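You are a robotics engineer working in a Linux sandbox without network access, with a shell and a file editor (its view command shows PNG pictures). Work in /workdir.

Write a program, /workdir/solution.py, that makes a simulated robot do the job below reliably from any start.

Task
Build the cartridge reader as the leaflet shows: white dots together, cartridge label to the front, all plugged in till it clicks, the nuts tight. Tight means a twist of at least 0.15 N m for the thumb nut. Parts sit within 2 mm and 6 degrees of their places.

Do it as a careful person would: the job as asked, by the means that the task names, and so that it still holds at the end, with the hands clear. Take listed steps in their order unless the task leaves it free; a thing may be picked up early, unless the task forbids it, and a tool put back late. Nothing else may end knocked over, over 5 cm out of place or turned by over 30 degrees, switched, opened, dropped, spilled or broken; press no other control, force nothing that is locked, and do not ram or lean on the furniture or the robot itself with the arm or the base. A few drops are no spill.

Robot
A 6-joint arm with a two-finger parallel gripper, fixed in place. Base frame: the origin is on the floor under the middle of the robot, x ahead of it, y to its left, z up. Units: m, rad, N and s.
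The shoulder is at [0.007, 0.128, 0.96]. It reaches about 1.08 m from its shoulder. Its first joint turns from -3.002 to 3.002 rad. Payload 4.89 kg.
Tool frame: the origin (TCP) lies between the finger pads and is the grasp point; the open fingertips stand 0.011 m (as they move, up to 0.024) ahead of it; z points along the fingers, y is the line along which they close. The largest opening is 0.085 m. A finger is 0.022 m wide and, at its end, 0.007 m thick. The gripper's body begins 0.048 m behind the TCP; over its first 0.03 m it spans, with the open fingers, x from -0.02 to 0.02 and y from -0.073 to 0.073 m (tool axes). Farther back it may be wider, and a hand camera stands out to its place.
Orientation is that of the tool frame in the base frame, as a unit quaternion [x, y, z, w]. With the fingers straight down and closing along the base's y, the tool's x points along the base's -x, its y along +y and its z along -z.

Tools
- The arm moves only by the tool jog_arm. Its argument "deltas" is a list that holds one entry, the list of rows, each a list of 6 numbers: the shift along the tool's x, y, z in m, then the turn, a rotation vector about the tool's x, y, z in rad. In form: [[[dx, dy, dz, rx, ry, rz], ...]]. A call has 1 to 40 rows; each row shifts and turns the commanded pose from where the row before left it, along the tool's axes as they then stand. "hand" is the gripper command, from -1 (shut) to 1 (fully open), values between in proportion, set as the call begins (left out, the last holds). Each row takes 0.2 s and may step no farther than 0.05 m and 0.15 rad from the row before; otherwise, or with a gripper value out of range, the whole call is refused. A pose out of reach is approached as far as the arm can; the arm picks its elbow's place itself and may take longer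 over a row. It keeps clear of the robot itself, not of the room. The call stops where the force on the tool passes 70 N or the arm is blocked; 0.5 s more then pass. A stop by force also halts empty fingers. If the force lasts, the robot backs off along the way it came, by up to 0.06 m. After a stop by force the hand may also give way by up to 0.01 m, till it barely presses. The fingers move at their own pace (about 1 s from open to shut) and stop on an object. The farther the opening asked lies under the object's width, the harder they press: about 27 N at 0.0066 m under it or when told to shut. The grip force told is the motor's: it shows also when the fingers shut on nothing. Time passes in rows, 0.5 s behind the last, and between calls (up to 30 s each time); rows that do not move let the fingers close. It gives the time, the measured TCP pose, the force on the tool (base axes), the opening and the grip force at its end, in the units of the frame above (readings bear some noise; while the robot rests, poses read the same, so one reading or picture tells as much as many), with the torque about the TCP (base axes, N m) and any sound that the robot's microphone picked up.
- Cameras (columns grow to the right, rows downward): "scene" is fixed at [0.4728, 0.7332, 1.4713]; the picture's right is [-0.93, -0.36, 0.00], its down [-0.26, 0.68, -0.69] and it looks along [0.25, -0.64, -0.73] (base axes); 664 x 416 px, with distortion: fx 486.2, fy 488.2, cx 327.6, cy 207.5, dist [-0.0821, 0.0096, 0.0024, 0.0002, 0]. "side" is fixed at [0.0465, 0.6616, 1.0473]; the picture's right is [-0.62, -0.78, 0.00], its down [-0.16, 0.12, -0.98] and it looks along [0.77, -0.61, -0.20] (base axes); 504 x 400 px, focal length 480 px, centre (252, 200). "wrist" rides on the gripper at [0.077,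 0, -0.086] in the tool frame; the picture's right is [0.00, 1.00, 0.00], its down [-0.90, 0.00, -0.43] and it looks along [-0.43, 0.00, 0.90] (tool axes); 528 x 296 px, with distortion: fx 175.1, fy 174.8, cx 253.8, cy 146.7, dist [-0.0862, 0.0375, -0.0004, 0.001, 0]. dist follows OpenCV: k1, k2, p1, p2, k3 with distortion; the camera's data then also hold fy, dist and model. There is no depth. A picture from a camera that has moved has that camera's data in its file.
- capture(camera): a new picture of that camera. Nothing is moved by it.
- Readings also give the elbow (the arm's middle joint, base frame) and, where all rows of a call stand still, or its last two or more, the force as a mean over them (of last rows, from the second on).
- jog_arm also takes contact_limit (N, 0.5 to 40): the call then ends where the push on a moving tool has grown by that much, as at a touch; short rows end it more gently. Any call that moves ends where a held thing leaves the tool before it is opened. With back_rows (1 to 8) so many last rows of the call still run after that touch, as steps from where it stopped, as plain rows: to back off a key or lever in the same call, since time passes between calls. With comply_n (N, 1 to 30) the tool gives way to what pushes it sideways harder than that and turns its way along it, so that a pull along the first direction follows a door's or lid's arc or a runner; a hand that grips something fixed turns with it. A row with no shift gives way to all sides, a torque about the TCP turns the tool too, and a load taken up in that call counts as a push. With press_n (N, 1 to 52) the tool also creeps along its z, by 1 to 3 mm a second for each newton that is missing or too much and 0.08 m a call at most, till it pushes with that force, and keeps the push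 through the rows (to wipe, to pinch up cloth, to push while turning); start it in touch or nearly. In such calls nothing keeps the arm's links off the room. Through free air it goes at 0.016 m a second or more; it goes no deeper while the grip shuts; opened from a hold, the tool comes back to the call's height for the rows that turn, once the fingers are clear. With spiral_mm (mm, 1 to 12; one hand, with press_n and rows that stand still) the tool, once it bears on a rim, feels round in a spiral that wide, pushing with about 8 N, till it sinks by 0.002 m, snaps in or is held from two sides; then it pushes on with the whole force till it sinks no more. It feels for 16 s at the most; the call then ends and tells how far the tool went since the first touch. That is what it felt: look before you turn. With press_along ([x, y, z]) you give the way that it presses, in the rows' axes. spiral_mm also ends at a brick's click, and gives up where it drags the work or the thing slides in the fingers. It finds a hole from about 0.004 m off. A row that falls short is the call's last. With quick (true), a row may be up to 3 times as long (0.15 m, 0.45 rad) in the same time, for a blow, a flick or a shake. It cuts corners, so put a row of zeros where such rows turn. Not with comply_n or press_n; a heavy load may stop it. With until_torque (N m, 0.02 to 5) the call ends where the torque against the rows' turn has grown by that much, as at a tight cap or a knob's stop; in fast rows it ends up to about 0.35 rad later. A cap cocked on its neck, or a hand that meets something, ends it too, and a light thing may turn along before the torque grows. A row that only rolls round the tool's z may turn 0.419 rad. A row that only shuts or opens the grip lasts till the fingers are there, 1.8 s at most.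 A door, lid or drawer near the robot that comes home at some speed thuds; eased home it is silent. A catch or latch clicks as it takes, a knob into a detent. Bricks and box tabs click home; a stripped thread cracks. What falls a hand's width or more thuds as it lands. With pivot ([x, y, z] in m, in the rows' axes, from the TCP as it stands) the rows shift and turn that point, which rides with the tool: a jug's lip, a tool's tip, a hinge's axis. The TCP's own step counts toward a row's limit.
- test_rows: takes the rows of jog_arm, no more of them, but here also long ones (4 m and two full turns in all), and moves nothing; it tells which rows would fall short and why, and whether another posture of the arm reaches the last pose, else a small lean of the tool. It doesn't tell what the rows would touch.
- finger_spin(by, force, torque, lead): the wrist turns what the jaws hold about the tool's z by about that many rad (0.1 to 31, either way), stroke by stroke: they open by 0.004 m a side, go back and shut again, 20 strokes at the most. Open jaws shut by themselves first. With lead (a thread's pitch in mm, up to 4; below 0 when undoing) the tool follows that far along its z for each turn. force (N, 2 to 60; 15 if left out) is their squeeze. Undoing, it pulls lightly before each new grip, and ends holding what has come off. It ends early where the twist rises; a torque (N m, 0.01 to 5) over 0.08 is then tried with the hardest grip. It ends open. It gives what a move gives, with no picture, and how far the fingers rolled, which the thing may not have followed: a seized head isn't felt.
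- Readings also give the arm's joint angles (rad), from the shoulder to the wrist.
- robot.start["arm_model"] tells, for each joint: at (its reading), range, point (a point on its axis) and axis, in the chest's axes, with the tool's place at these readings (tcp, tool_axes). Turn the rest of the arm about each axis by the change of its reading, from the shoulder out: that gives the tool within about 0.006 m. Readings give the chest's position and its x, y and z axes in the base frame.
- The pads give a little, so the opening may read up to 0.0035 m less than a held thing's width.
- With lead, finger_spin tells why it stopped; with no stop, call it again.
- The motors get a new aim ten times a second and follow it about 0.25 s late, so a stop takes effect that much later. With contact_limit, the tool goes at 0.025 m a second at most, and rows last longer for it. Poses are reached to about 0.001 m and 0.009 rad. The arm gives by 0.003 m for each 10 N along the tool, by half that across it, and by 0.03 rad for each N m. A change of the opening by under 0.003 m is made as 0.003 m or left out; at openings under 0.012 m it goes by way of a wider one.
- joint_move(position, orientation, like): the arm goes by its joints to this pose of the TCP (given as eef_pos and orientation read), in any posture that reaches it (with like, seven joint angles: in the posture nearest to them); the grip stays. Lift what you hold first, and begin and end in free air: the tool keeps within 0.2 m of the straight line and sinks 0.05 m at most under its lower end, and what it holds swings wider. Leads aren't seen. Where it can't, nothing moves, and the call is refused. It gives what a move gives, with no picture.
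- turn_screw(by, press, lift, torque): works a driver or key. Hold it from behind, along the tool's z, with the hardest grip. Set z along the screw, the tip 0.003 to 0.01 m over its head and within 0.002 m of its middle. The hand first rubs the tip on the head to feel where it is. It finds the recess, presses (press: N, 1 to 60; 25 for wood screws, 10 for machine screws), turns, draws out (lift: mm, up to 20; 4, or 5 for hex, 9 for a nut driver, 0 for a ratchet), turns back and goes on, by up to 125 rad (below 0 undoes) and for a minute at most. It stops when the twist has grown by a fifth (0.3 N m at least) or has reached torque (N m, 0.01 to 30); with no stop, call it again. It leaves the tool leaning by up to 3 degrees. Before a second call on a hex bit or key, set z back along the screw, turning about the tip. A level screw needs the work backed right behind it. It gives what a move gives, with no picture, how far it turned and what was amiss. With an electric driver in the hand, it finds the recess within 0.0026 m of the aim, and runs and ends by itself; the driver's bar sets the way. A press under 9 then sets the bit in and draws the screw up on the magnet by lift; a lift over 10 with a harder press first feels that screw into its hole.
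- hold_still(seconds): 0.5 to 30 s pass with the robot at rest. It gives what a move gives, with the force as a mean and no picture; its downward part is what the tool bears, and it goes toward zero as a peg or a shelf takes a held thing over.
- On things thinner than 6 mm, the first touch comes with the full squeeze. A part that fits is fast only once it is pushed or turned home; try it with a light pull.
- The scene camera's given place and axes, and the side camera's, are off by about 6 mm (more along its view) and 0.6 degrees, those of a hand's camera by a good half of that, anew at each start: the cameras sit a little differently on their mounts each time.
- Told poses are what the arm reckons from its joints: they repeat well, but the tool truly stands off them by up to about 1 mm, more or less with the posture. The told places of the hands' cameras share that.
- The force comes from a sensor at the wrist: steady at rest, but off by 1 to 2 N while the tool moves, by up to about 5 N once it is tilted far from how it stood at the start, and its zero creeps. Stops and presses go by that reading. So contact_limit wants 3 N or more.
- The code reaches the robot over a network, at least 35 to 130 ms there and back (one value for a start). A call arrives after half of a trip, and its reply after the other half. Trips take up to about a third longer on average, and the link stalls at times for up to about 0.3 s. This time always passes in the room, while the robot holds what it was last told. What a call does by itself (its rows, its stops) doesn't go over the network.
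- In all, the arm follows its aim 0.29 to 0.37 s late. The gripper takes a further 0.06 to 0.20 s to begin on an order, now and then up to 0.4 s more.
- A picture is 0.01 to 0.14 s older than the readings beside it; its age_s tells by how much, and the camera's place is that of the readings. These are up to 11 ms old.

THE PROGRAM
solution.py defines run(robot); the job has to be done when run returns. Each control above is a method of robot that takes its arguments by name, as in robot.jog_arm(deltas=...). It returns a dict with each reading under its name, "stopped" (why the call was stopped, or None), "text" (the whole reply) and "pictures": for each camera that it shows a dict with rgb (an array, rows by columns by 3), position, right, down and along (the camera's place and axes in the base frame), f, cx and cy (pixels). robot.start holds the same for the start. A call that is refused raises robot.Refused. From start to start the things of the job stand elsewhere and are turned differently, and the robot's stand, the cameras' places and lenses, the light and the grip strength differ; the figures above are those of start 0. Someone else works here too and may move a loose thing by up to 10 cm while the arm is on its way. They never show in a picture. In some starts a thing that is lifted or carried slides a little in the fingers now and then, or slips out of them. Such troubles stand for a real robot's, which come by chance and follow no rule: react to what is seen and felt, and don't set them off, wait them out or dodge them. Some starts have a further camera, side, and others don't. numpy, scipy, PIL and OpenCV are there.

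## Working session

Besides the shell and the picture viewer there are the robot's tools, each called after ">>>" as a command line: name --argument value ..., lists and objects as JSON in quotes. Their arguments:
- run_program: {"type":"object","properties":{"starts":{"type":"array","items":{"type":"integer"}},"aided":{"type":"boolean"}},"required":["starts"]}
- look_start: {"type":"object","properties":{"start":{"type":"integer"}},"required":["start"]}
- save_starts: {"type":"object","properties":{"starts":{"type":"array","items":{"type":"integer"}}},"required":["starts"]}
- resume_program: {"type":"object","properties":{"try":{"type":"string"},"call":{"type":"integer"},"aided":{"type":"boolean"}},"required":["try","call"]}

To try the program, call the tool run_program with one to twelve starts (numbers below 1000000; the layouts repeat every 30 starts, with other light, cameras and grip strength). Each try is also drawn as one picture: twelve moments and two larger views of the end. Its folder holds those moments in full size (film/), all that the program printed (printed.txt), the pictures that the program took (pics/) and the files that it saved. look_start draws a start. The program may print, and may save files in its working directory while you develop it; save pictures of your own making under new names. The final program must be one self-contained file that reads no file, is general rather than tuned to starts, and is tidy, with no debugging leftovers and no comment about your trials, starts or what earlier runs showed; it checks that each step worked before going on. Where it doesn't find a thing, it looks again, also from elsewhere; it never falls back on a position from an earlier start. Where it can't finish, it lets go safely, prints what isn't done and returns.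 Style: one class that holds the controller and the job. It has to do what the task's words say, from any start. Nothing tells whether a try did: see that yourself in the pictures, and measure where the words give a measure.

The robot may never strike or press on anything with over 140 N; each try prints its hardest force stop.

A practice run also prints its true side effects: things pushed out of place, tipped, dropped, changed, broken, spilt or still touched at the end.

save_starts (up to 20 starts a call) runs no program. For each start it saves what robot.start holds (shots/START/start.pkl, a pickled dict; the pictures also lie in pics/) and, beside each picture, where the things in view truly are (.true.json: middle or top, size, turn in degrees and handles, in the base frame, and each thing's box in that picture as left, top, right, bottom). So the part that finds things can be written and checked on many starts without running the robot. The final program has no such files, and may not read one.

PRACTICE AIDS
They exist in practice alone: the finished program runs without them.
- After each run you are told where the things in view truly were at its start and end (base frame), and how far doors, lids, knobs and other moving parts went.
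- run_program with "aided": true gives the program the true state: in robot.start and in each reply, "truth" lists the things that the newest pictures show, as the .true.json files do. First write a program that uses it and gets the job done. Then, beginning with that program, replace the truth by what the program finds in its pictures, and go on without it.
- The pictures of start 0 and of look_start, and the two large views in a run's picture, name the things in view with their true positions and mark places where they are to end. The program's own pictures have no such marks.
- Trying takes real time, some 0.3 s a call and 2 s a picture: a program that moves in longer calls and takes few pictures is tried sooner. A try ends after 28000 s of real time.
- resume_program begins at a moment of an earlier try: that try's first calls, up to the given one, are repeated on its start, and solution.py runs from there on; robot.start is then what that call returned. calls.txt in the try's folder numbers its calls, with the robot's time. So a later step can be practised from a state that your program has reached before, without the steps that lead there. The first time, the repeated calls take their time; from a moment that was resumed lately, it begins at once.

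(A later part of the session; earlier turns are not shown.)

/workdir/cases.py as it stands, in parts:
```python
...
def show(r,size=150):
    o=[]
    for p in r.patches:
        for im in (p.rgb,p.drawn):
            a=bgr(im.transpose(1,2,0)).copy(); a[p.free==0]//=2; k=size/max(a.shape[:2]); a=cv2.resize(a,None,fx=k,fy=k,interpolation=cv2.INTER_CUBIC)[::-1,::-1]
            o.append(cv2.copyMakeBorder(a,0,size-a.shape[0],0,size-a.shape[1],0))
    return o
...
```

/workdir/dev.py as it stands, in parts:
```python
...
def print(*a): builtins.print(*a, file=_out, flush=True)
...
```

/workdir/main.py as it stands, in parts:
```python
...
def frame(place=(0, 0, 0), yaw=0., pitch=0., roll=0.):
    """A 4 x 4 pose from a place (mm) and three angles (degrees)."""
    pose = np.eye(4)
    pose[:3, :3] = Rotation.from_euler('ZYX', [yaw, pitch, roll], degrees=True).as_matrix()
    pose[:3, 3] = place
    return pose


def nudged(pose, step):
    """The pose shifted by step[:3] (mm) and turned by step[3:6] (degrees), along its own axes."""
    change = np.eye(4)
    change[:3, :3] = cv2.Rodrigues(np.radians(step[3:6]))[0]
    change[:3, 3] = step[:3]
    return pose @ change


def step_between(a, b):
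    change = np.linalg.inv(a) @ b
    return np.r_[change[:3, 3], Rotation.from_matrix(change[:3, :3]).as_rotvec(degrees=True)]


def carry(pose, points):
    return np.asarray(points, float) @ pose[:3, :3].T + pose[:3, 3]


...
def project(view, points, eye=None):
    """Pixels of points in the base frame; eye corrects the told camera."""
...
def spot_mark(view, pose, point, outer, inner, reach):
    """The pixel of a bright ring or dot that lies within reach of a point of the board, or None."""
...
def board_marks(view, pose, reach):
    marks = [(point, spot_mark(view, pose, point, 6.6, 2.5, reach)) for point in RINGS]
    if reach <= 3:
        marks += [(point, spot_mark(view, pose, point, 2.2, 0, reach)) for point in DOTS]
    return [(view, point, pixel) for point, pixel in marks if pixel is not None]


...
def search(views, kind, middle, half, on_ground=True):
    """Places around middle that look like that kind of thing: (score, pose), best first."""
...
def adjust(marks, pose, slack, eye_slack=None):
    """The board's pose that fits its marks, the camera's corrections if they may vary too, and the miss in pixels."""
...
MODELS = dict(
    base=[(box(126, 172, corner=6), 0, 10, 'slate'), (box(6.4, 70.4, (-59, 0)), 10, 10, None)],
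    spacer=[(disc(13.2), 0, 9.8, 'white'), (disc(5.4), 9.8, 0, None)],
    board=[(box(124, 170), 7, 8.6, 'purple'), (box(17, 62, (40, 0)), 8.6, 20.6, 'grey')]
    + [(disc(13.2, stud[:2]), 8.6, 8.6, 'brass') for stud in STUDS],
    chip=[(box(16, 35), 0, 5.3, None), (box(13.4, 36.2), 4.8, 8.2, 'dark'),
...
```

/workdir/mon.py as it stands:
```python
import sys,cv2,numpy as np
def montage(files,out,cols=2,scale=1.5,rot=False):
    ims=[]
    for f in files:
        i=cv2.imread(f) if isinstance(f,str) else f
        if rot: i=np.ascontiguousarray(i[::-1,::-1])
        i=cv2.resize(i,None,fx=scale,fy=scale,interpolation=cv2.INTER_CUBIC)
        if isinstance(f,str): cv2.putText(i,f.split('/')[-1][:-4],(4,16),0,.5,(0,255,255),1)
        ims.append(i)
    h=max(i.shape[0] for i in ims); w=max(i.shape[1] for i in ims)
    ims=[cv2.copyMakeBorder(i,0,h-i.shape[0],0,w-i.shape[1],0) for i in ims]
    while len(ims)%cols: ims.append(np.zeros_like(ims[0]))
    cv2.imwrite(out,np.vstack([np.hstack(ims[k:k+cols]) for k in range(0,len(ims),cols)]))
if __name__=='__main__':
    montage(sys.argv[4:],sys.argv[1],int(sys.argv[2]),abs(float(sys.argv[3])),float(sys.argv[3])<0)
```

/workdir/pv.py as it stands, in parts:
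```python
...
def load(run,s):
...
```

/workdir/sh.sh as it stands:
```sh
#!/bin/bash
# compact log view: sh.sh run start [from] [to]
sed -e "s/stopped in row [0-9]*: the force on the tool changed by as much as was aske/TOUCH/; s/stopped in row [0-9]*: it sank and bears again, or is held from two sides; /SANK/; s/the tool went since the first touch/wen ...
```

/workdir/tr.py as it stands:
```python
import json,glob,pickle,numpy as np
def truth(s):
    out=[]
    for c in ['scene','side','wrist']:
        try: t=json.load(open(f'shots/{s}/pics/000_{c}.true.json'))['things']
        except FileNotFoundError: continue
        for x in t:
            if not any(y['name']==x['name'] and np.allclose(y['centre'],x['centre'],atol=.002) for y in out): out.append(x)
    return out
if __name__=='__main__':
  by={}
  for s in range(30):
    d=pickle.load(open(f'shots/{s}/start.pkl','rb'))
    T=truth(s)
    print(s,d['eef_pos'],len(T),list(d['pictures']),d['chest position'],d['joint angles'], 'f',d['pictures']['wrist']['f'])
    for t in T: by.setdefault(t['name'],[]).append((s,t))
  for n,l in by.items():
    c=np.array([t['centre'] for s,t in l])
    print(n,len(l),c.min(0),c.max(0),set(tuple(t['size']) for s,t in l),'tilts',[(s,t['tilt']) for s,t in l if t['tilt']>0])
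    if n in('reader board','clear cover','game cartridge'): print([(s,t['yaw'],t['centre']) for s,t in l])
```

View /workdir/v/a.png

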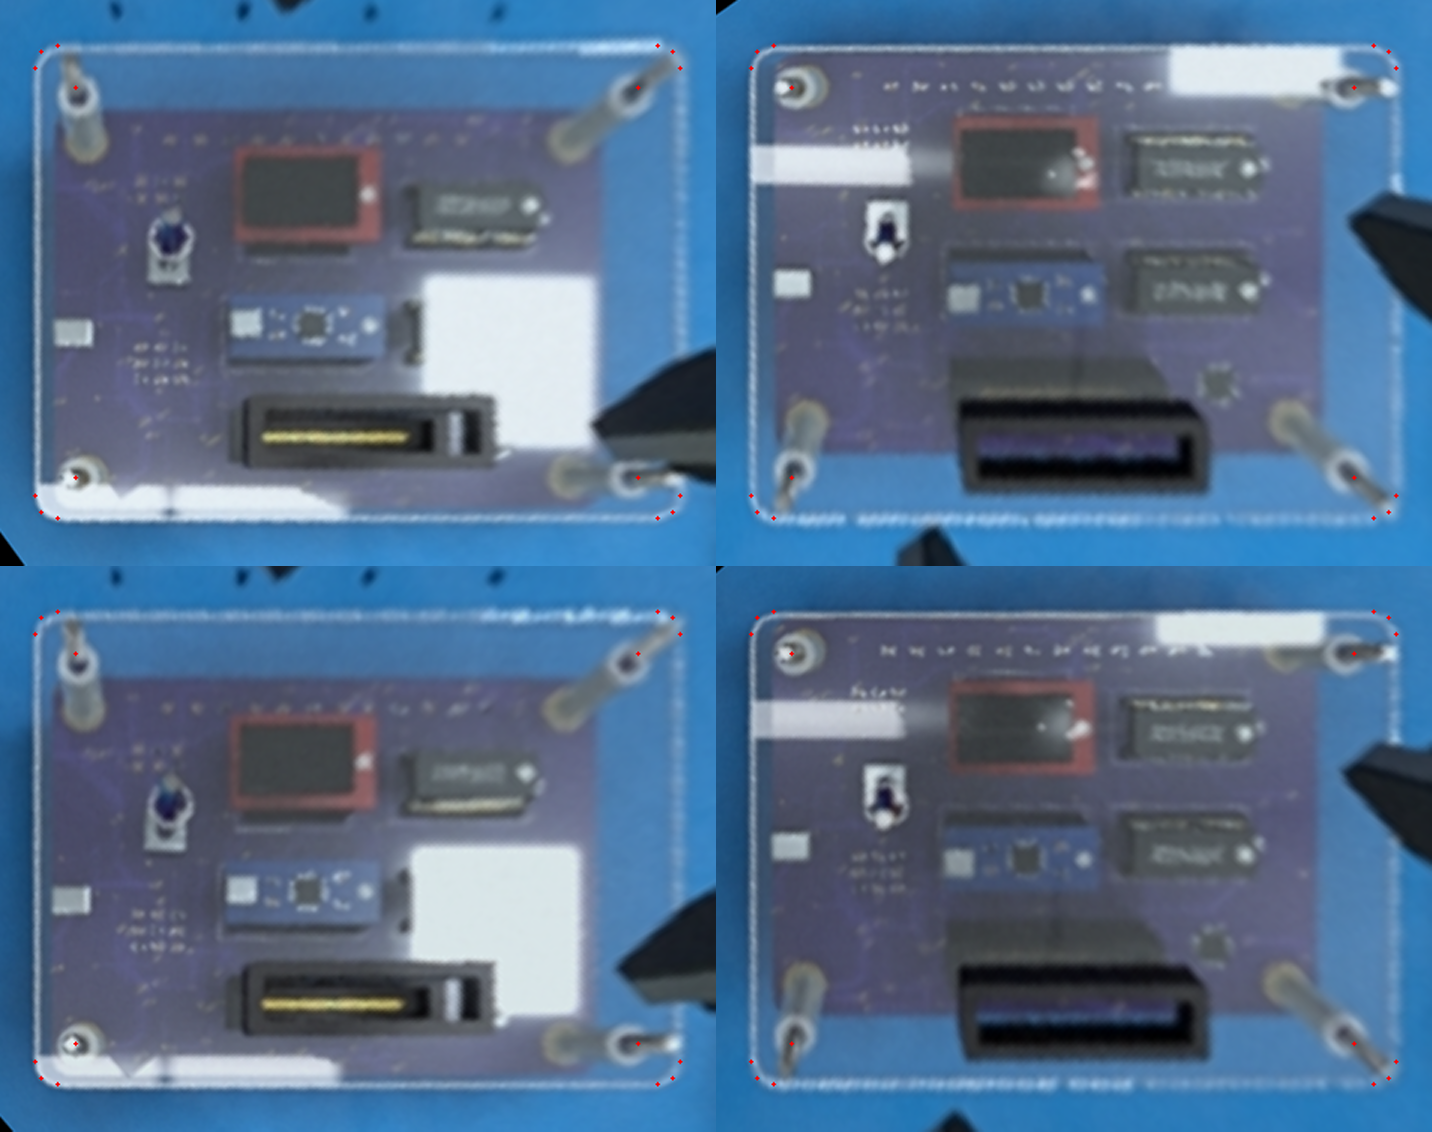

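```bash
cd /workdir && export OPENBLAS_NUM_THREADS=1; for s in 1 5; do ./sh.sh 021 $s | grep -E "track|done" | tail -18 | cut -c1-150; done; cat > t19.py <<'E'
from pv import *
import time
np.set_printoptions(suppress=True,linewidth=200,precision=2)
def read_cover(views, pose, slack):
    """The cover's exact pose by the bright rim of its clear plate, or None where that doesn't show."""
    outward = np.repeat([[1., 0, 0], [-1, 0, 0], [0, 1, 0], [0, -1, 0]], 12, 0)
    rim = (outward + outward[:, [1, 0, 2]] * np.tile(np.linspace(-.8, .8, 12), 4)[:, None]) * [HX, HY, 0] + [-40, 0, HZ]
    for reach in (7, 3, 2):
        across = carry(pose, rim[:, None] + outward[:, None] * np.arange(-reach - 2, reach + 2.1, .25)[:, None])
        hits = []
        for view in views:
            pixels = project(view, across).astype(np.float32)
            red = cv2.remap(view.rgb[..., 0], pixels, None, cv2.INTER_CUBIC)
            ridge = red[:, 8:-8] - np.maximum(red[:, :-16], red[:, 16:])
            seen = cv2.remap(view.free, pixels, None, cv2.INTER_NEAREST).all(1) & (ridge.max(1) > 15)
            hits += [(nudged(view.told, view.eye)[:3, 3], across[k, 8 + ridge[k].argmax()], rim[k], outward[k]) for k in np.flatnonzero(seen)]
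        if len(hits) < 6:
            return None
        cameras, points, rims, normals = np.swapaxes(hits, 0, 1)

        def misses(x):
            start, end = carry(np.linalg.inv(nudged(pose, x * slack)), [cameras, points])
            met = start + (end - start) * ((rims - start)[:, 2:] / (end - start)[:, 2:])
            return np.r_[((met - rims) * normals).sum(1), .3 * x]
        best = least_squares(misses, np.zeros(6), loss='soft_l1', f_scale=.3)
        pose = nudged(pose, best.x * slack)
    r=best.fun[:-6]
    return pose, len(hits), (np.abs(r)<.6).sum(), [np.median(r[np.abs(normals[:,k])>0]).round(2) for k in (0,1)]
HX,HY,HZ=63,86,24.5
for s,idx,loose,hold in ((1,180,173,(178,179)),(5,157,150,(155,156))):
    L=load('021',s)
    for i in [idx-11]+list(range(idx,idx+70,11)):
        V=[view(p) for p in L[i:i+4]]; base=L[i]['base']; seat=base@frame((40,0,22)); t=time.time()
        r=read_cover(V,seat,np.array([3,3,3,2,2,2.]))
        print(s,i,r and (step_between(seat,r[0]),r[1:],carry(r[0],[-40,0,17]),round(time.time()-t,2)))
    V=[view(p) for p in L[loose:loose+4]]; p=L[hold[0]]; pose=p['tool']@p['held'][1]
    r=read_cover(V,pose,np.array([3,3,3,2,2,2.])); print('loose',step_between(pose,r[0]),r[1:])
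    for i in hold:
        p=L[i]; pose=p['tool']@p['held'][1]
        r=read_cover([view(p)],pose,np.array([.3,3,.5,2,1,1.])); print('hold',step_between(pose,r[0]),r[1:])
E
python t19.py
```

```text
636 p155 track base [-0.04 0.04 0. ] [-0.26 -0.05 -0.16] 0.1
636 p155 done display [705.7 27.1 774. ] yaw -0.1 tilt 0.0 | err [-0.3 1.1 -0. ] yaw -0 true tilt 0
720 p172 track base [ 0.08 -0. 0.02] [-0.14 -0.02 -0.05] 0.1
720 p172 done controller [743.8 27. 774.3] yaw -0.1 tilt 0.0 | err [-0.2 1. 0.3] yaw -0 true tilt 1
784 p183 track base [-1.59 1.75 0.77] [-1.04 2.04 -0.45] 1.2
784 p183 done cover [734.2 38.8 783.1] yaw 0.7 tilt 0.0 | err [0.2 0.8 0.1] yaw -0 true tilt 0
997 p194 track base [-0.27 0.19 -0.01] [-0.84 0.36 -1.03] 1.3
997 p194 done nut [785.1 114.5 796.1] yaw 0.7 tilt 0.0 | err [1.1 1.5 0.1] yaw 0 true tilt 0
1203 p205 track base [ 0.01 -0.54 0.26] [-0.26 -0.32 -0.49] 0.3
1203 p205 done nut [680.8 112.6 796.1] yaw 0.9 tilt 0.0 | err [0.8 0.6 0.1] yaw 0 true tilt 0
1406 p216 track base [-0.12 0.17 -0.03] [-0.47 0.48 -0.92] 0.2
1406 p216 done nut [787. -35.6 796.1] yaw 0.9 tilt 0.0 | err [1. 1.4 0.1] yaw 0 true tilt 0
1609 p227 track base [0.06 0.17 0.01] [-0.33 0.83 -0.84] 0.2
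1609 p227 done nut [683. -37.1 796.1] yaw 0.9 tilt 0.0 | err [0. 0.9 0.1] yaw 0 true tilt 0
1656 p238 track base [ 0.06 -0.01 -0.02] [-0.26 0.95 -1.09] 0.2
1656 p238 done knob [722.7 -11.4 800.3] yaw 0.9 tilt 0.0 | err [0.7 0.6 0.3] yaw 0 true tilt 0
1699 p249 track base [ 0.04 -0.04 -0. ] [-0.25 1.05 -0.8 ] 0.2
1699 p249 done cartridge [774. 39.3 798.1] yaw 0.9 tilt 0.0 | err [-0. 0.3 0.1] yaw -0 true tilt 0
568 p125 done display [755.6 75.5 773.8] yaw 0.1 tilt 0.0 | err [-0.4 -0.5 -0.2] yaw 0 true tilt 0
660 p138 track base [-0.42 -0.29 0.03] [ 0.17 0.24 -0.06] 0.2
709 p149 track base [0.56 0.03 0.01] [-0.1 0.3 -0.13] 0.2
709 p149 done controller [793.8 75.3 774.1] yaw 0.1 tilt 0.0 | err [-0.2 0.3 -0.9] yaw 0 true tilt 0
765 p160 track base [ 0.12 0.2 -0.07] [ 0.16 1.08 -0.73] 1.1
765 p160 done cover [785.9 85.4 782.9] yaw 0.0 tilt 0.0 | err [-0.1 -0.6 -0.1] yaw 0 true tilt 0
975 p171 track base [-0.04 -0.03 0.01] [-0.23 0.84 -0.4 ] 0.9
975 p171 done nut [837.8 160.4 795.9] yaw 0.0 tilt 0.0 | err [ 0.8 -0.6 -0.1] yaw 0 true tilt 0
1182 p182 track base [-0.01 -0.06 0.05] [-0.31 0.48 -0.43] 0.4
1182 p182 done nut [733.7 160.3 795.9] yaw 0.1 tilt 0.0 | err [ 0.7 -0.7 -0.1] yaw 0 true tilt 0
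1388 p193 track base [-0.27 0.1 -0.09] [-0.48 1.36 -0.76] 0.4
1388 p193 done nut [837.6 10.4 795.9] yaw -0.0 tilt 0.0 | err [ 0.6 -0.6 -0.1] yaw 0 true tilt 0
1596 p204 track base [ 0.06 -0.1 -0.02] [-0.2 0.76 -1.08] 0.1
1596 p204 done nut [733.6 10.4 795.9] yaw -0.0 tilt 0.0 | err [ 0.6 -0.6 -0.1] yaw 0 true tilt 0
1644 p215 track base [ 0. 0.11 -0.01] [-0.12 1.41 -0.53] 0.1
1644 p215 done knob [773.6 35.5 800.1] yaw -0.0 tilt 0.0 | err [ 0.6 -0.5 0.1] yaw 0 true tilt 0
1688 p226 track base [-0.02 0. -0.02] [-0.15 2.13 -0.98] 0.1
1688 p226 done cartridge [825.6 85.4 797.9] yaw -0.1 tilt 0.0 | err [-0.4 -0.6 -0.1] yaw -0 true tilt 0
1 169 (array([  5.95,   7.37,   9.71,   9.41, -21.87,  -3.48]), (17, np.int64(11), [np.float64(-0.01), np.float64(0.01)]), array([737.89,  44.84, 776.78]), 0.02)
1 180 (array([-1.49,  2.55, -1.1 , -0.06,  0.01,  0.88]), (156, np.int64(150), [np.float64(-0.24), np.float64(-0.24)]), array([733.96,  38.36, 782.05]), 0.02)
1 191 (array([-0.14,  0.41, -1.02,  0.  , -0.11,  0.19]), (149, np.int64(137), [np.float64(-0.25), np.float64(-0.26)]), array([733.68,  38.43, 782.05]), 0.02)
1 202 (array([ 0.07,  0.2 , -1.3 , -0.03, -0.07,  0.3 ]), (146, np.int64(135), [np.float64(-0.22), np.float64(-0.23)]), array([733.63,  38.34, 781.8 ]), 0.02)
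1 213 (array([ 0.11,  0.67, -1.16, -0.01, -0.1 ,  0.05]), (142, np.int64(134), [np.float64(-0.26), np.float64(-0.25)]), array([733.67,  38.44, 781.91]), 0.02)
1 224 (array([ 0.19,  0.57, -1.16,  0.09, -0.07,  0.09]), (137, np.int64(131), [np.float64(-0.25), np.float64(-0.24)]), array([733.64,  38.45, 781.93]), 0.02)
1 235 (array([ 0.19,  0.42, -1.21,  0.05,  0.09,  0.08]), (141, np.int64(131), [np.float64(-0.24), np.float64(-0.22)]), array([733.74,  38.48, 781.99]), 0.02)
1 246 (array([ 0.12,  0.48, -1.31,  0.08,  0.03,  0.13]), (126, np.int64(120), [np.float64(-0.24), np.float64(-0.25)]), array([733.71,  38.49, 781.85]), 0.02)
loose [-0.14 -1.16 -0.34 -1.42 -0.36 -0.23] (140, np.int64(125), [np.float64(-0.24), np.float64(-0.23)])
hold [-0.46 -0.95 -0.03 -1.7  -0.42 -0.05] (22, np.int64(22), [np.float64(0.0), np.float64(0.0)])
hold [-0.29 -0.92 -0.06 -1.59 -0.52  0.  ] (26, np.int64(26), [np.float64(-0.0), np.float64(0.02)])
5 146 (array([ -9.46,  -3.14, -14.48, -15.45,  19.41,  -4.27]), (20, np.int64(15), [np.float64(-0.07), np.float64(0.13)]), array([783.26,  91.35, 779.56]), 0.02)
5 157 (array([ 0.5 ,  0.22, -1.86, -0.15,  0.4 ,  0.02]), (158, np.int64(157), [np.float64(-0.22), np.float64(-0.24)]), array([785.8 ,  85.85, 781.31]), 0.02)
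5 168 (array([ 0.25,  0.06, -1.74, -0.13,  0.25,  0.09]), (156, np.int64(147), [np.float64(-0.26), np.float64(-0.23)]), array([785.63,  85.84, 781.32]), 0.02)
5 179 (array([ 0.36,  0.24, -1.59, -0.11,  0.21,  0.05]), (146, np.int64(133), [np.float64(-0.27), np.float64(-0.25)]), array([785.69,  86.02, 781.45]), 0.02)
5 190 (array([ 0.16,  0.22, -1.77,  0.05,  0.31, -0.09]), (148, np.int64(136), [np.float64(-0.26), np.float64(-0.27)]), array([785.5 ,  85.99, 781.34]), 0.02)
5 201 (array([ 0.51, -0.12, -2.01, -0.02,  0.41, -0.02]), (144, np.int64(136), [np.float64(-0.25), np.float64(-0.24)]), array([785.62,  85.72, 781.16]), 0.01)
5 212 (array([ 0.42,  0.06, -1.68,  0.09,  0.31,  0.05]), (143, np.int64(131), [np.float64(-0.24), np.float64(-0.28)]), array([785.56,  85.71, 781.42]), 0.01)
5 223 (array([ 0.4 , -0.02, -1.64, -0.1 ,  0.06,  0.07]), (132, np.int64(114), [np.float64(-0.27), np.float64(-0.25)]), array([785.47,  85.79, 781.29]), 0.02)
loose [-0.29 -0.42 -0.46 -0.08 -0.26 -0.04] (153, np.int64(138), [np.float64(-0.24), np.float64(-0.22)])
hold [-0.45 -0.14 -0.29 -0.13  0.03 -0.01] (29, np.int64(29), [np.float64(0.03), np.float64(-0.02)])
hold [-0.46 -0.12 -0.62 -0.28  0.16  0.1 ] (29, np.int64(29), [np.float64(-0.01), np.float64(-0.01)])
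```

```bash
cd /workdir && export OPENBLAS_NUM_THREADS=1
./sh.sh 021 17 | awk '/== step 5/{f=1} f' | head -14 | cut -c1-250; ./sh.sh 021 23 | awk '/== step 6/{f=1} f' | head -12 | cut -c1-200;  ./sh.sh 021 23 | grep eye; python - <<'E'
from tr import *
from main import *
for s in range(30):
    T=truth(s); c=[t for t in T if 'game' in t['name']][0]
    b=np.array(c['centre'][:2])*1000+[50,262]
    for t in T:
        p=np.array(t['centre'][:2])*1000-b
        d=np.hypot(*np.maximum(abs(p)-[63,86],0))
        if d<38 and 'board' not in t['name']: print(s,t['name'],p.round(),t['yaw']+90,'to base %.0f'%d,'stud %.0f'%np.hypot(*(abs(p)-[52,75])))
E
```

```text
== step 5 after call 173 time 256 cpu 21
266 p67 found board [900.4 351.3 770.5] yaw 0.2 tilt 0.0 | err [ 0.4 0.3 -0.5] yaw 0 true tilt 0
 270 #183 {'hand': -0.3764705882352941} [901. 347. 838.4] [-0.8, -0.1, 0.1] w26.7 ['out of reach, approached as far as the arm can: row 10 (row 10: joint ']
 275 #186 {lim: 6} [901.3 345.1 785. ] [-1.5, -0.9, 2.1] w26.4 ['stopped in row 13: the force on the tool changed by as much as was ask']
Another try at the board: the fingers met something.
289 p72 score board 0
289 p72 track base [ 0.08 -0.14 0.02] [-0.07 0.04 -0.14] 0.3
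 NOT ACCEPTED fast False [(array([ 65., 215., 27.]), -90.0, 0)]
298 p76 found board [900.5 351.3 770.3] yaw 0.2 tilt 0.0 | err [ 0.5 0.3 -0.7] yaw 0 true tilt 0
 302 #208 {'hand': -0.3764705882352941} [901.3 348.3 837.7] [-0.4, -0.6, 0.4] w26.7 ['out of reach, approached as far as the arm can: row 10 (row 10: joint ']
 307 #211 {lim: 6} [901. 346.2 784.8] [-0.9, -0.6, 2.0] w26.7 ['stopped in row 14: the force on the tool changed by as much as was ask']
Another try at the board: the fingers met something.
320 p81 score board 0
320 p81 track base [ 0.05 0.22 -0.05] [-0.08 0.15 -0.2 ] 0.4
== step 6 after call 231 time 339 cpu 25
348 p84 free chip [677. 258.8 748.2] yaw 111.6 tilt 1.7 | err [-0. -0.2 0.2] yaw -0 true tilt 0
348 p84 found chip [677. 258.8 748.2] yaw 111.6 tilt 0.0 | err [ 0. -0.2 0.2] yaw -0 true tilt 0
354 p85 still chip 0.7
359 p85 gripped chip [677. 258.8 748.2] yaw 111.6 tilt 0.0 | err [ 0. -0.2 0.2] yaw -0 true tilt 0 False 0.0 [ 0. -0. -5. 0. -0. 180.]
Another try at the chip: the grip missed it.
373 p89 score chip 0.4
373 p89 track base [-0.02 0.11 0.02] [-0.04 0.09 -0.18] 0.1
373 p89 sits chip [743.9 184.1 766.9] yaw 7.4 tilt 0.0 | err [ 66.9 -74.9 18.9] yaw -105 true tilt 0 [ 1.1 6.4 -3.2 7.5]
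 NOT ACCEPTED fast False [(array([-58., 123., 4.]), 22.0, 0), (array([-152., 170., 4.]), -21.0, 0)]
381 p93 free chip [676.9 258.7 748.1] yaw 111.5 tilt 1.2 | err [-0.1 -0.3 0.1] yaw -0 true tilt 0
381 p93 found chip [676.9 258.7 748.1] yaw 111.6 tilt 0.0 | err [-0.1 -0.3 0.1] yaw -0 true tilt 0
eye [ 0.75 -1.7 -7.04 -0.1 0.4 0.34 -0.47 -0.95 -0.07] base [735.2 135.8 744.1] yaw -0.04 ['cover', 'cartridge']
3 spacer [ -51. -108.] 3.0 to base 22 stud 33
3 memory chip [-27. 113.] -73.0 to base 27 stud 45
5 spacer [-93.  -7.] 14.0 to base 30 stud 79
5 spacer [ -31. -117.] -56.0 to base 31 stud 47
7 memory chip [-32. 115.] 108.0 to base 29 stud 45
7 thumb nut [ -35. -121.] 53.0 to base 35 stud 49
8 spacer [-87. -98.] -20.0 to base 27 stud 42
10 spacer [-93. 104.] 80.0 to base 35 stud 50
12 spacer [-92. 101.] 16.0 to base 33 stud 48
13 spacer [-91.  -9.] 131.0 to base 28 stud 77
15 spacer [ -74. -107.] 90.0 to base 24 stud 39
15 spacer [-99.  57.] -68.0 to base 36 stud 50
16 spacer [-97. -76.] 233.0 to base 34 stud 45
17 spacer [-92. -70.] -53.0 to base 29 stud 40
17 memory chip [-64. 123.] -88.0 to base 37 stud 49
18 spacer [ -76. -109.] 15.0 to base 26 stud 42
18 memory chip [ 16. 115.] -70.0 to base 29 stud 54
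22 thumb nut [ -56. -123.] 215.0 to base 37 stud 48
23 memory chip [-58. 123.] 112.0 to base 37 stud 48
24 memory chip [-63. 121.] 229.0 to base 35 stud 47
25 spacer [-100.  -67.] 91.0 to base 37 stud 49
26 spacer [ -54. -110.] 51.0 to base 24 stud 35
27 spacer [-99. -36.] 111.0 to base 36 stud 61
27 memory chip [-48. 119.] 73.0 to base 33 stud 44
29 spacer [-98. -19.] -47.0 to base 35 stud 72
29 spacer [-91.  14.] -61.0 to base 28 stud 72
```

```bash
cd /workdir && cat runs/021_start*/out.txt | python -c "
import sys,re,numpy as np
from collections import defaultdict
S=defaultdict(list);W=defaultdict(list);C=defaultdict(list);T=defaultdict(list)
for l in sys.stdin:
    m=re.search(r'sits (\w+) .*\[([^\[]*)\]\s*$',l)
    if m:
        v=[float(x) for x in m[2].split()]
        if np.hypot(*v[:2])<2 and abs(v[2])<2.5: S[m[1]].append(v)
    m=re.search(r'gripped (\w+) .*tilt 0.0 .*true tilt 0 True ([\d.]+)',l)
    if m: W[m[1]].append(float(m[2]))
    m=re.search(r'still (\w+) ([\d.]+)',l)
    if m: T[m[1]].append(float(m[2]))
for k in S: print(k,len(S[k]),np.mean(S[k],0).round(2),np.std(S[k],0).round(2))
for k in W: print(k,np.percentile(W[k],[0,10,50,90,100]), np.percentile(T[k] or [0],[0,10,50]))
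"; grep -h "finger" runs/021_start1/out.txt | head -4 | cut -c1-300; ./sh.sh 021 1 | grep -E "touch spacer|spiral spacer"; grep -h "touch spacer" runs/021_start*/out.txt | awk '{printf "%s ",$5}'
```

```text
spacer 48 [-0.02 -0.01 -0.07  0.  ] [0.17 0.18 0.44 0.  ]
board 11 [ 0.08  0.   -0.46  0.05] [0.1  0.15 0.26 0.07]
chip 14 [0.21 0.13 0.15 0.15] [0.11 0.14 0.29 0.27]
display 7 [ 0.26  0.09 -0.66  0.24] [0.09 0.16 0.24 0.21]
controller 2 [ 0.35 -0.05 -0.55  0.15] [0.05 0.45 0.15 0.05]
nut 8 [-0.03  0.06  0.01  0.  ] [0.12 0.19 0.27 0.  ]
knob 2 [ 0.15  0.   -0.3   0.  ] [0.05 0.4  0.   0.  ]
cartridge 2 [ 0.65  0.05 -0.55 -0.05] [0.05 0.45 0.05 0.35]
spacer [ 0.  11.9 12.3 12.8 13.2] [0.8 0.8 0.9]
chip [ 0.  15.8 16.  16.1 16.1] [0.6 0.7 0.8]
display [26.6  26.68 26.8  26.9  26.9 ] [0.3  0.34 0.5 ]
controller [18.5 18.5 18.5 18.5 18.5] [0.  0.2 0.4]
nut [19.1  19.17 20.6  20.92 21.2 ] [0.8  0.87 0.9 ]
knob [19.5  19.55 19.75 19.95 20.  ] [0.9  0.91 0.95]
cartridge [8.8  8.83 8.95 9.07 9.1 ] [0.4  0.41 0.45]
board [16. 16. 16. 16. 16.] [0. 0. 0.]
cover [18.7 18.7 18.7 18.7 18.7] [0.8  0.82 0.9 ]
    886 #565 finger {'by': 31, 'lead': 0.8, 'torque': 0.22} [783.9 113.  820.2] [1.0, 0.2, 0.2] w31.9 ['fingers rolled: 17.977', 'strokes: 7']
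    948 #566 finger {'by': 31, 'lead': 0.8, 'torque': 0.22} [784.2 113.7 819. ] [1.1, -0.6, 0.1] w31.9 ['fingers rolled: 15.708', 'strokes: 6']
    984 #567 finger {'by': 31, 'lead': 0.8, 'torque': 0.22} [784.3 113.8 818.4] [1.3, 0.3, 0.4] w31.5 ['fingers rolled: 4.625', 'strokes: 4', 'stopped: the twist at the wrist rose to the torque asked for']
    1092 #601 finger {'by': 31, 'lead': 0.8, 'torque': 0.22} [680.7 111.8 820.6] [0.9, 0.2, 0.6] w31.5 ['fingers rolled: 17.977', 'strokes: 7']
85 p26 touch spacer 45.4
94 p26 spiral spacer [ 0.5 -1.1 0.6 -0.3 -0.7 -0.1]
233 p61 touch spacer -0.2
355 p96 touch spacer 45.1
362 p96 spiral spacer [ 0.2 -0.1 0.7 -0. -0.2 0. ]
407 p107 touch spacer 45.4
418 p107 spiral spacer [ 0.6 -1.5 0.3 -0.6 -0.4 0.1]
0.8 0.7 1.1 0.4 45.4 -0.2 45.1 45.4 46.4 46.2 46.5 43.8 45.7 27.3 -0.4 0.4 0.2 0.3 39.8 45.7 -0.2 0.9 45.2 44.8 -0.2 45.5 44.8 44.6 26.2 -0.6 -0.3 -0.8 0.0 46.3 45.6 0.2 45.8 -0.8 43.9 -0.8 0.0 -0.1 41.3 45.8 34.3 -0.4 45.8 0.3 
```

```bash
cd /workdir && export OPENBLAS_NUM_THREADS=1; cat > t20.py <<'E'
from pv import *
import re
from collections import defaultdict
np.set_printoptions(suppress=True,linewidth=200,precision=2)
S=defaultdict(list)
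for s in (0,1,2,3,5,6,7,8,9,14,23):
    L=load('021',s); txt=open(f'runs/021_start{s}/out.txt').read()
    for m in re.finditer(r'p(\d+) done (board|chip|display|controller)',txt):
        i=int(m[1]); 
        if i+1>=len(L): continue
        V=[view(p) for p in L[i-3:i+1]]; base=L[i+1]['base']; done=L[i+1]['done']; B0=base@frame((0,0,12.7))
        marks=[k for v in V for k in board_marks(v,B0,2)]
        rings=[k for k in marks if abs(k[1][1])==75]; dots=[k for k in marks if abs(k[1][1])!=75]
        B,_,miss=adjust(marks,B0,np.array([5,5,5,1,1,5.]))
        out=[len(rings),len(dots),round(miss,2),step_between(B0,B)]
        S['board'].append(step_between(B0,B))
        if len(dots)>3:
            D=adjust(dots,B,np.array([5,5,5,0,0,0.]))[0]; S['dots'].append(step_between(B,D)[:3])
        for kind,place in done:
            if kind not in('chip','display','controller'): continue
            dot=[so for so in MODELS[kind] if so[3]=='white'][0]; pt=np.r_[dot[0].mean(0),dot[1]]
            seat=B@frame(np.array(place)-[0,0,13.1])
            mk=[(v,pt,px) for v in V for px in [spot_mark(v,seat,pt,2.2,0,3)] if px is not None]
            if len(mk)>=2:
                P,_,ms=adjust(mk,seat,np.array([5,5,5,0,0,0.])); S[kind+str(place)].append([*step_between(seat,P)[:3],len(mk),ms])
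            else: out.append('MISS '+kind)
        print(s,i,m[2],*out)
for k in S: print(k,len(S[k]),np.mean(S[k],0),np.std(S[k],0))
E
python t20.py
```

```text
0 74 board 13 16 0.21 [-0.24 -0.16  0.49  0.18  0.06  0.03]
1 122 board 13 15 0.15 [-0.25  0.07 -0.06  0.04 -0.12  0.05]
1 133 chip 13 13 0.18 [ 0.22 -0.04  0.11  0.07 -0.04  0.01]
1 144 chip 13 11 0.15 [ 0.15 -0.14  0.16  0.14 -0.02 -0.02]
1 155 display 13 9 0.31 [ 0.32 -0.04  0.    0.05 -0.02 -0.03]
1 172 controller 12 7 0.34 [ 0.23 -0.14  0.12  0.1   0.04 -0.07]
2 98 board 14 16 0.15 [-0.4  -0.03  0.11 -0.04  0.04 -0.  ]
2 109 chip 14 15 0.16 [ 0.15 -0.05  0.26  0.04  0.1  -0.03]
2 120 chip 14 13 0.16 [ 0.1  -0.14  0.52  0.12  0.08 -0.02]
2 137 display 14 9 0.19 [ 0.14 -0.26  0.23  0.08 -0.   -0.04]
3 93 board 13 16 0.18 [-0.07  0.01  0.7   0.08 -0.14  0.08]
3 104 chip 13 14 0.19 [ 0.21 -0.3   0.62  0.05 -0.13 -0.01]
3 136 chip 13 11 0.19 [ 0.06 -0.27  0.61  0.14 -0.17  0.03]
5 86 board 13 15 0.17 [-0.29  0.02 -0.17 -0.03  0.04  0.1 ]
5 97 chip 13 14 0.22 [ 0.23 -0.15 -0.22  0.06  0.15  0.01]
5 108 chip 13 11 0.21 [ 0.09 -0.25 -0.22  0.03  0.12  0.01]
5 125 display 13 8 0.2 [ 0.19 -0.16 -0.18  0.03  0.14  0.01]
5 149 controller 13 8 0.35 [ 0.24 -0.38 -0.08  0.04  0.22 -0.04]
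6 80 board 13 13 0.2 [-0.06 -0.14  0.42  0.01  0.21 -0.04]
6 91 chip 13 14 0.24 [ 0.1  -0.02  0.38  0.12  0.17  0.03]
6 102 chip 13 10 0.17 [ 0.06 -0.12  0.62  0.11  0.19 -0.  ]
6 133 display 13 10 0.32 [-0.06  0.05  0.47  0.15  0.3   0.04]
7 114 board 13 16 0.23 [-0.22 -0.26  0.02 -0.04  0.18 -0.07]
7 125 chip 13 14 0.23 [-0.01 -0.44  0.1  -0.03  0.01 -0.01]
7 136 chip 13 12 0.25 [ 0.24 -0.24  0.04 -0.02 -0.01 -0.05]
7 153 display 12 12 0.33 [ 0.25 -0.1   0.08  0.07  0.25 -0.06]
8 74 board 14 15 0.16 [-0.16 -0.27  0.52 -0.06 -0.05  0.02]
8 85 chip 13 13 0.15 [-0.07 -0.26  0.33  0.   -0.01 -0.01]
8 120 chip 14 11 0.17 [-0.01 -0.16  0.33  0.06 -0.1  -0.04]
8 131 display 13 10 0.33 [ 0.11 -0.19  0.34 -0.01 -0.07 -0.03]
9 119 board 13 15 0.21 [-0.04  0.    0.33  0.21  0.12  0.08]
9 130 chip 13 13 0.22 [ 0.14 -0.01  0.13  0.22  0.16  0.03]
9 147 chip 13 11 0.23 [ 0.13 -0.23  0.5   0.22  0.13 -0.  ]
14 91 board 14 15 0.2 [-0.12 -0.22  0.35  0.1   0.23  0.01]
14 102 chip 13 13 0.17 [ 0.06 -0.28  0.19  0.1   0.21  0.01]
14 113 chip 13 11 0.16 [ 0.06 -0.01  0.34  0.19  0.17  0.03]
14 130 display 14 8 0.18 [ 0.22 -0.05  0.19  0.15  0.16  0.01]
23 80 board 14 16 0.16 [-0.24 -0.06  0.28  0.03  0.05  0.05]
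board 38 [ 0.04 -0.14  0.24  0.07  0.07  0.  ] [0.18 0.12 0.25 0.08 0.12 0.04]
dots 38 [-0.03 -0.11  0.05] [0.04 0.03 0.09]
chip(8, 42, 22) 27 [0.03 0.21 0.35 3.81 0.13] [0.1  0.08 0.21 0.39 0.05]
chip(-28, 42, 22) 18 [-0.    0.21  0.44  4.    0.14] [0.09 0.05 0.16 0.   0.03]
display(-30, -10, 23.9) 9 [-0.05  0.29 -0.09  4.    0.12] [0.06 0.16 0.16 0.   0.04]
controller(8, -10, 23.9) 2 [0.02 0.24 0.15 4.   0.1 ] [0.16 0.32 0.26 0.   0.01]
```

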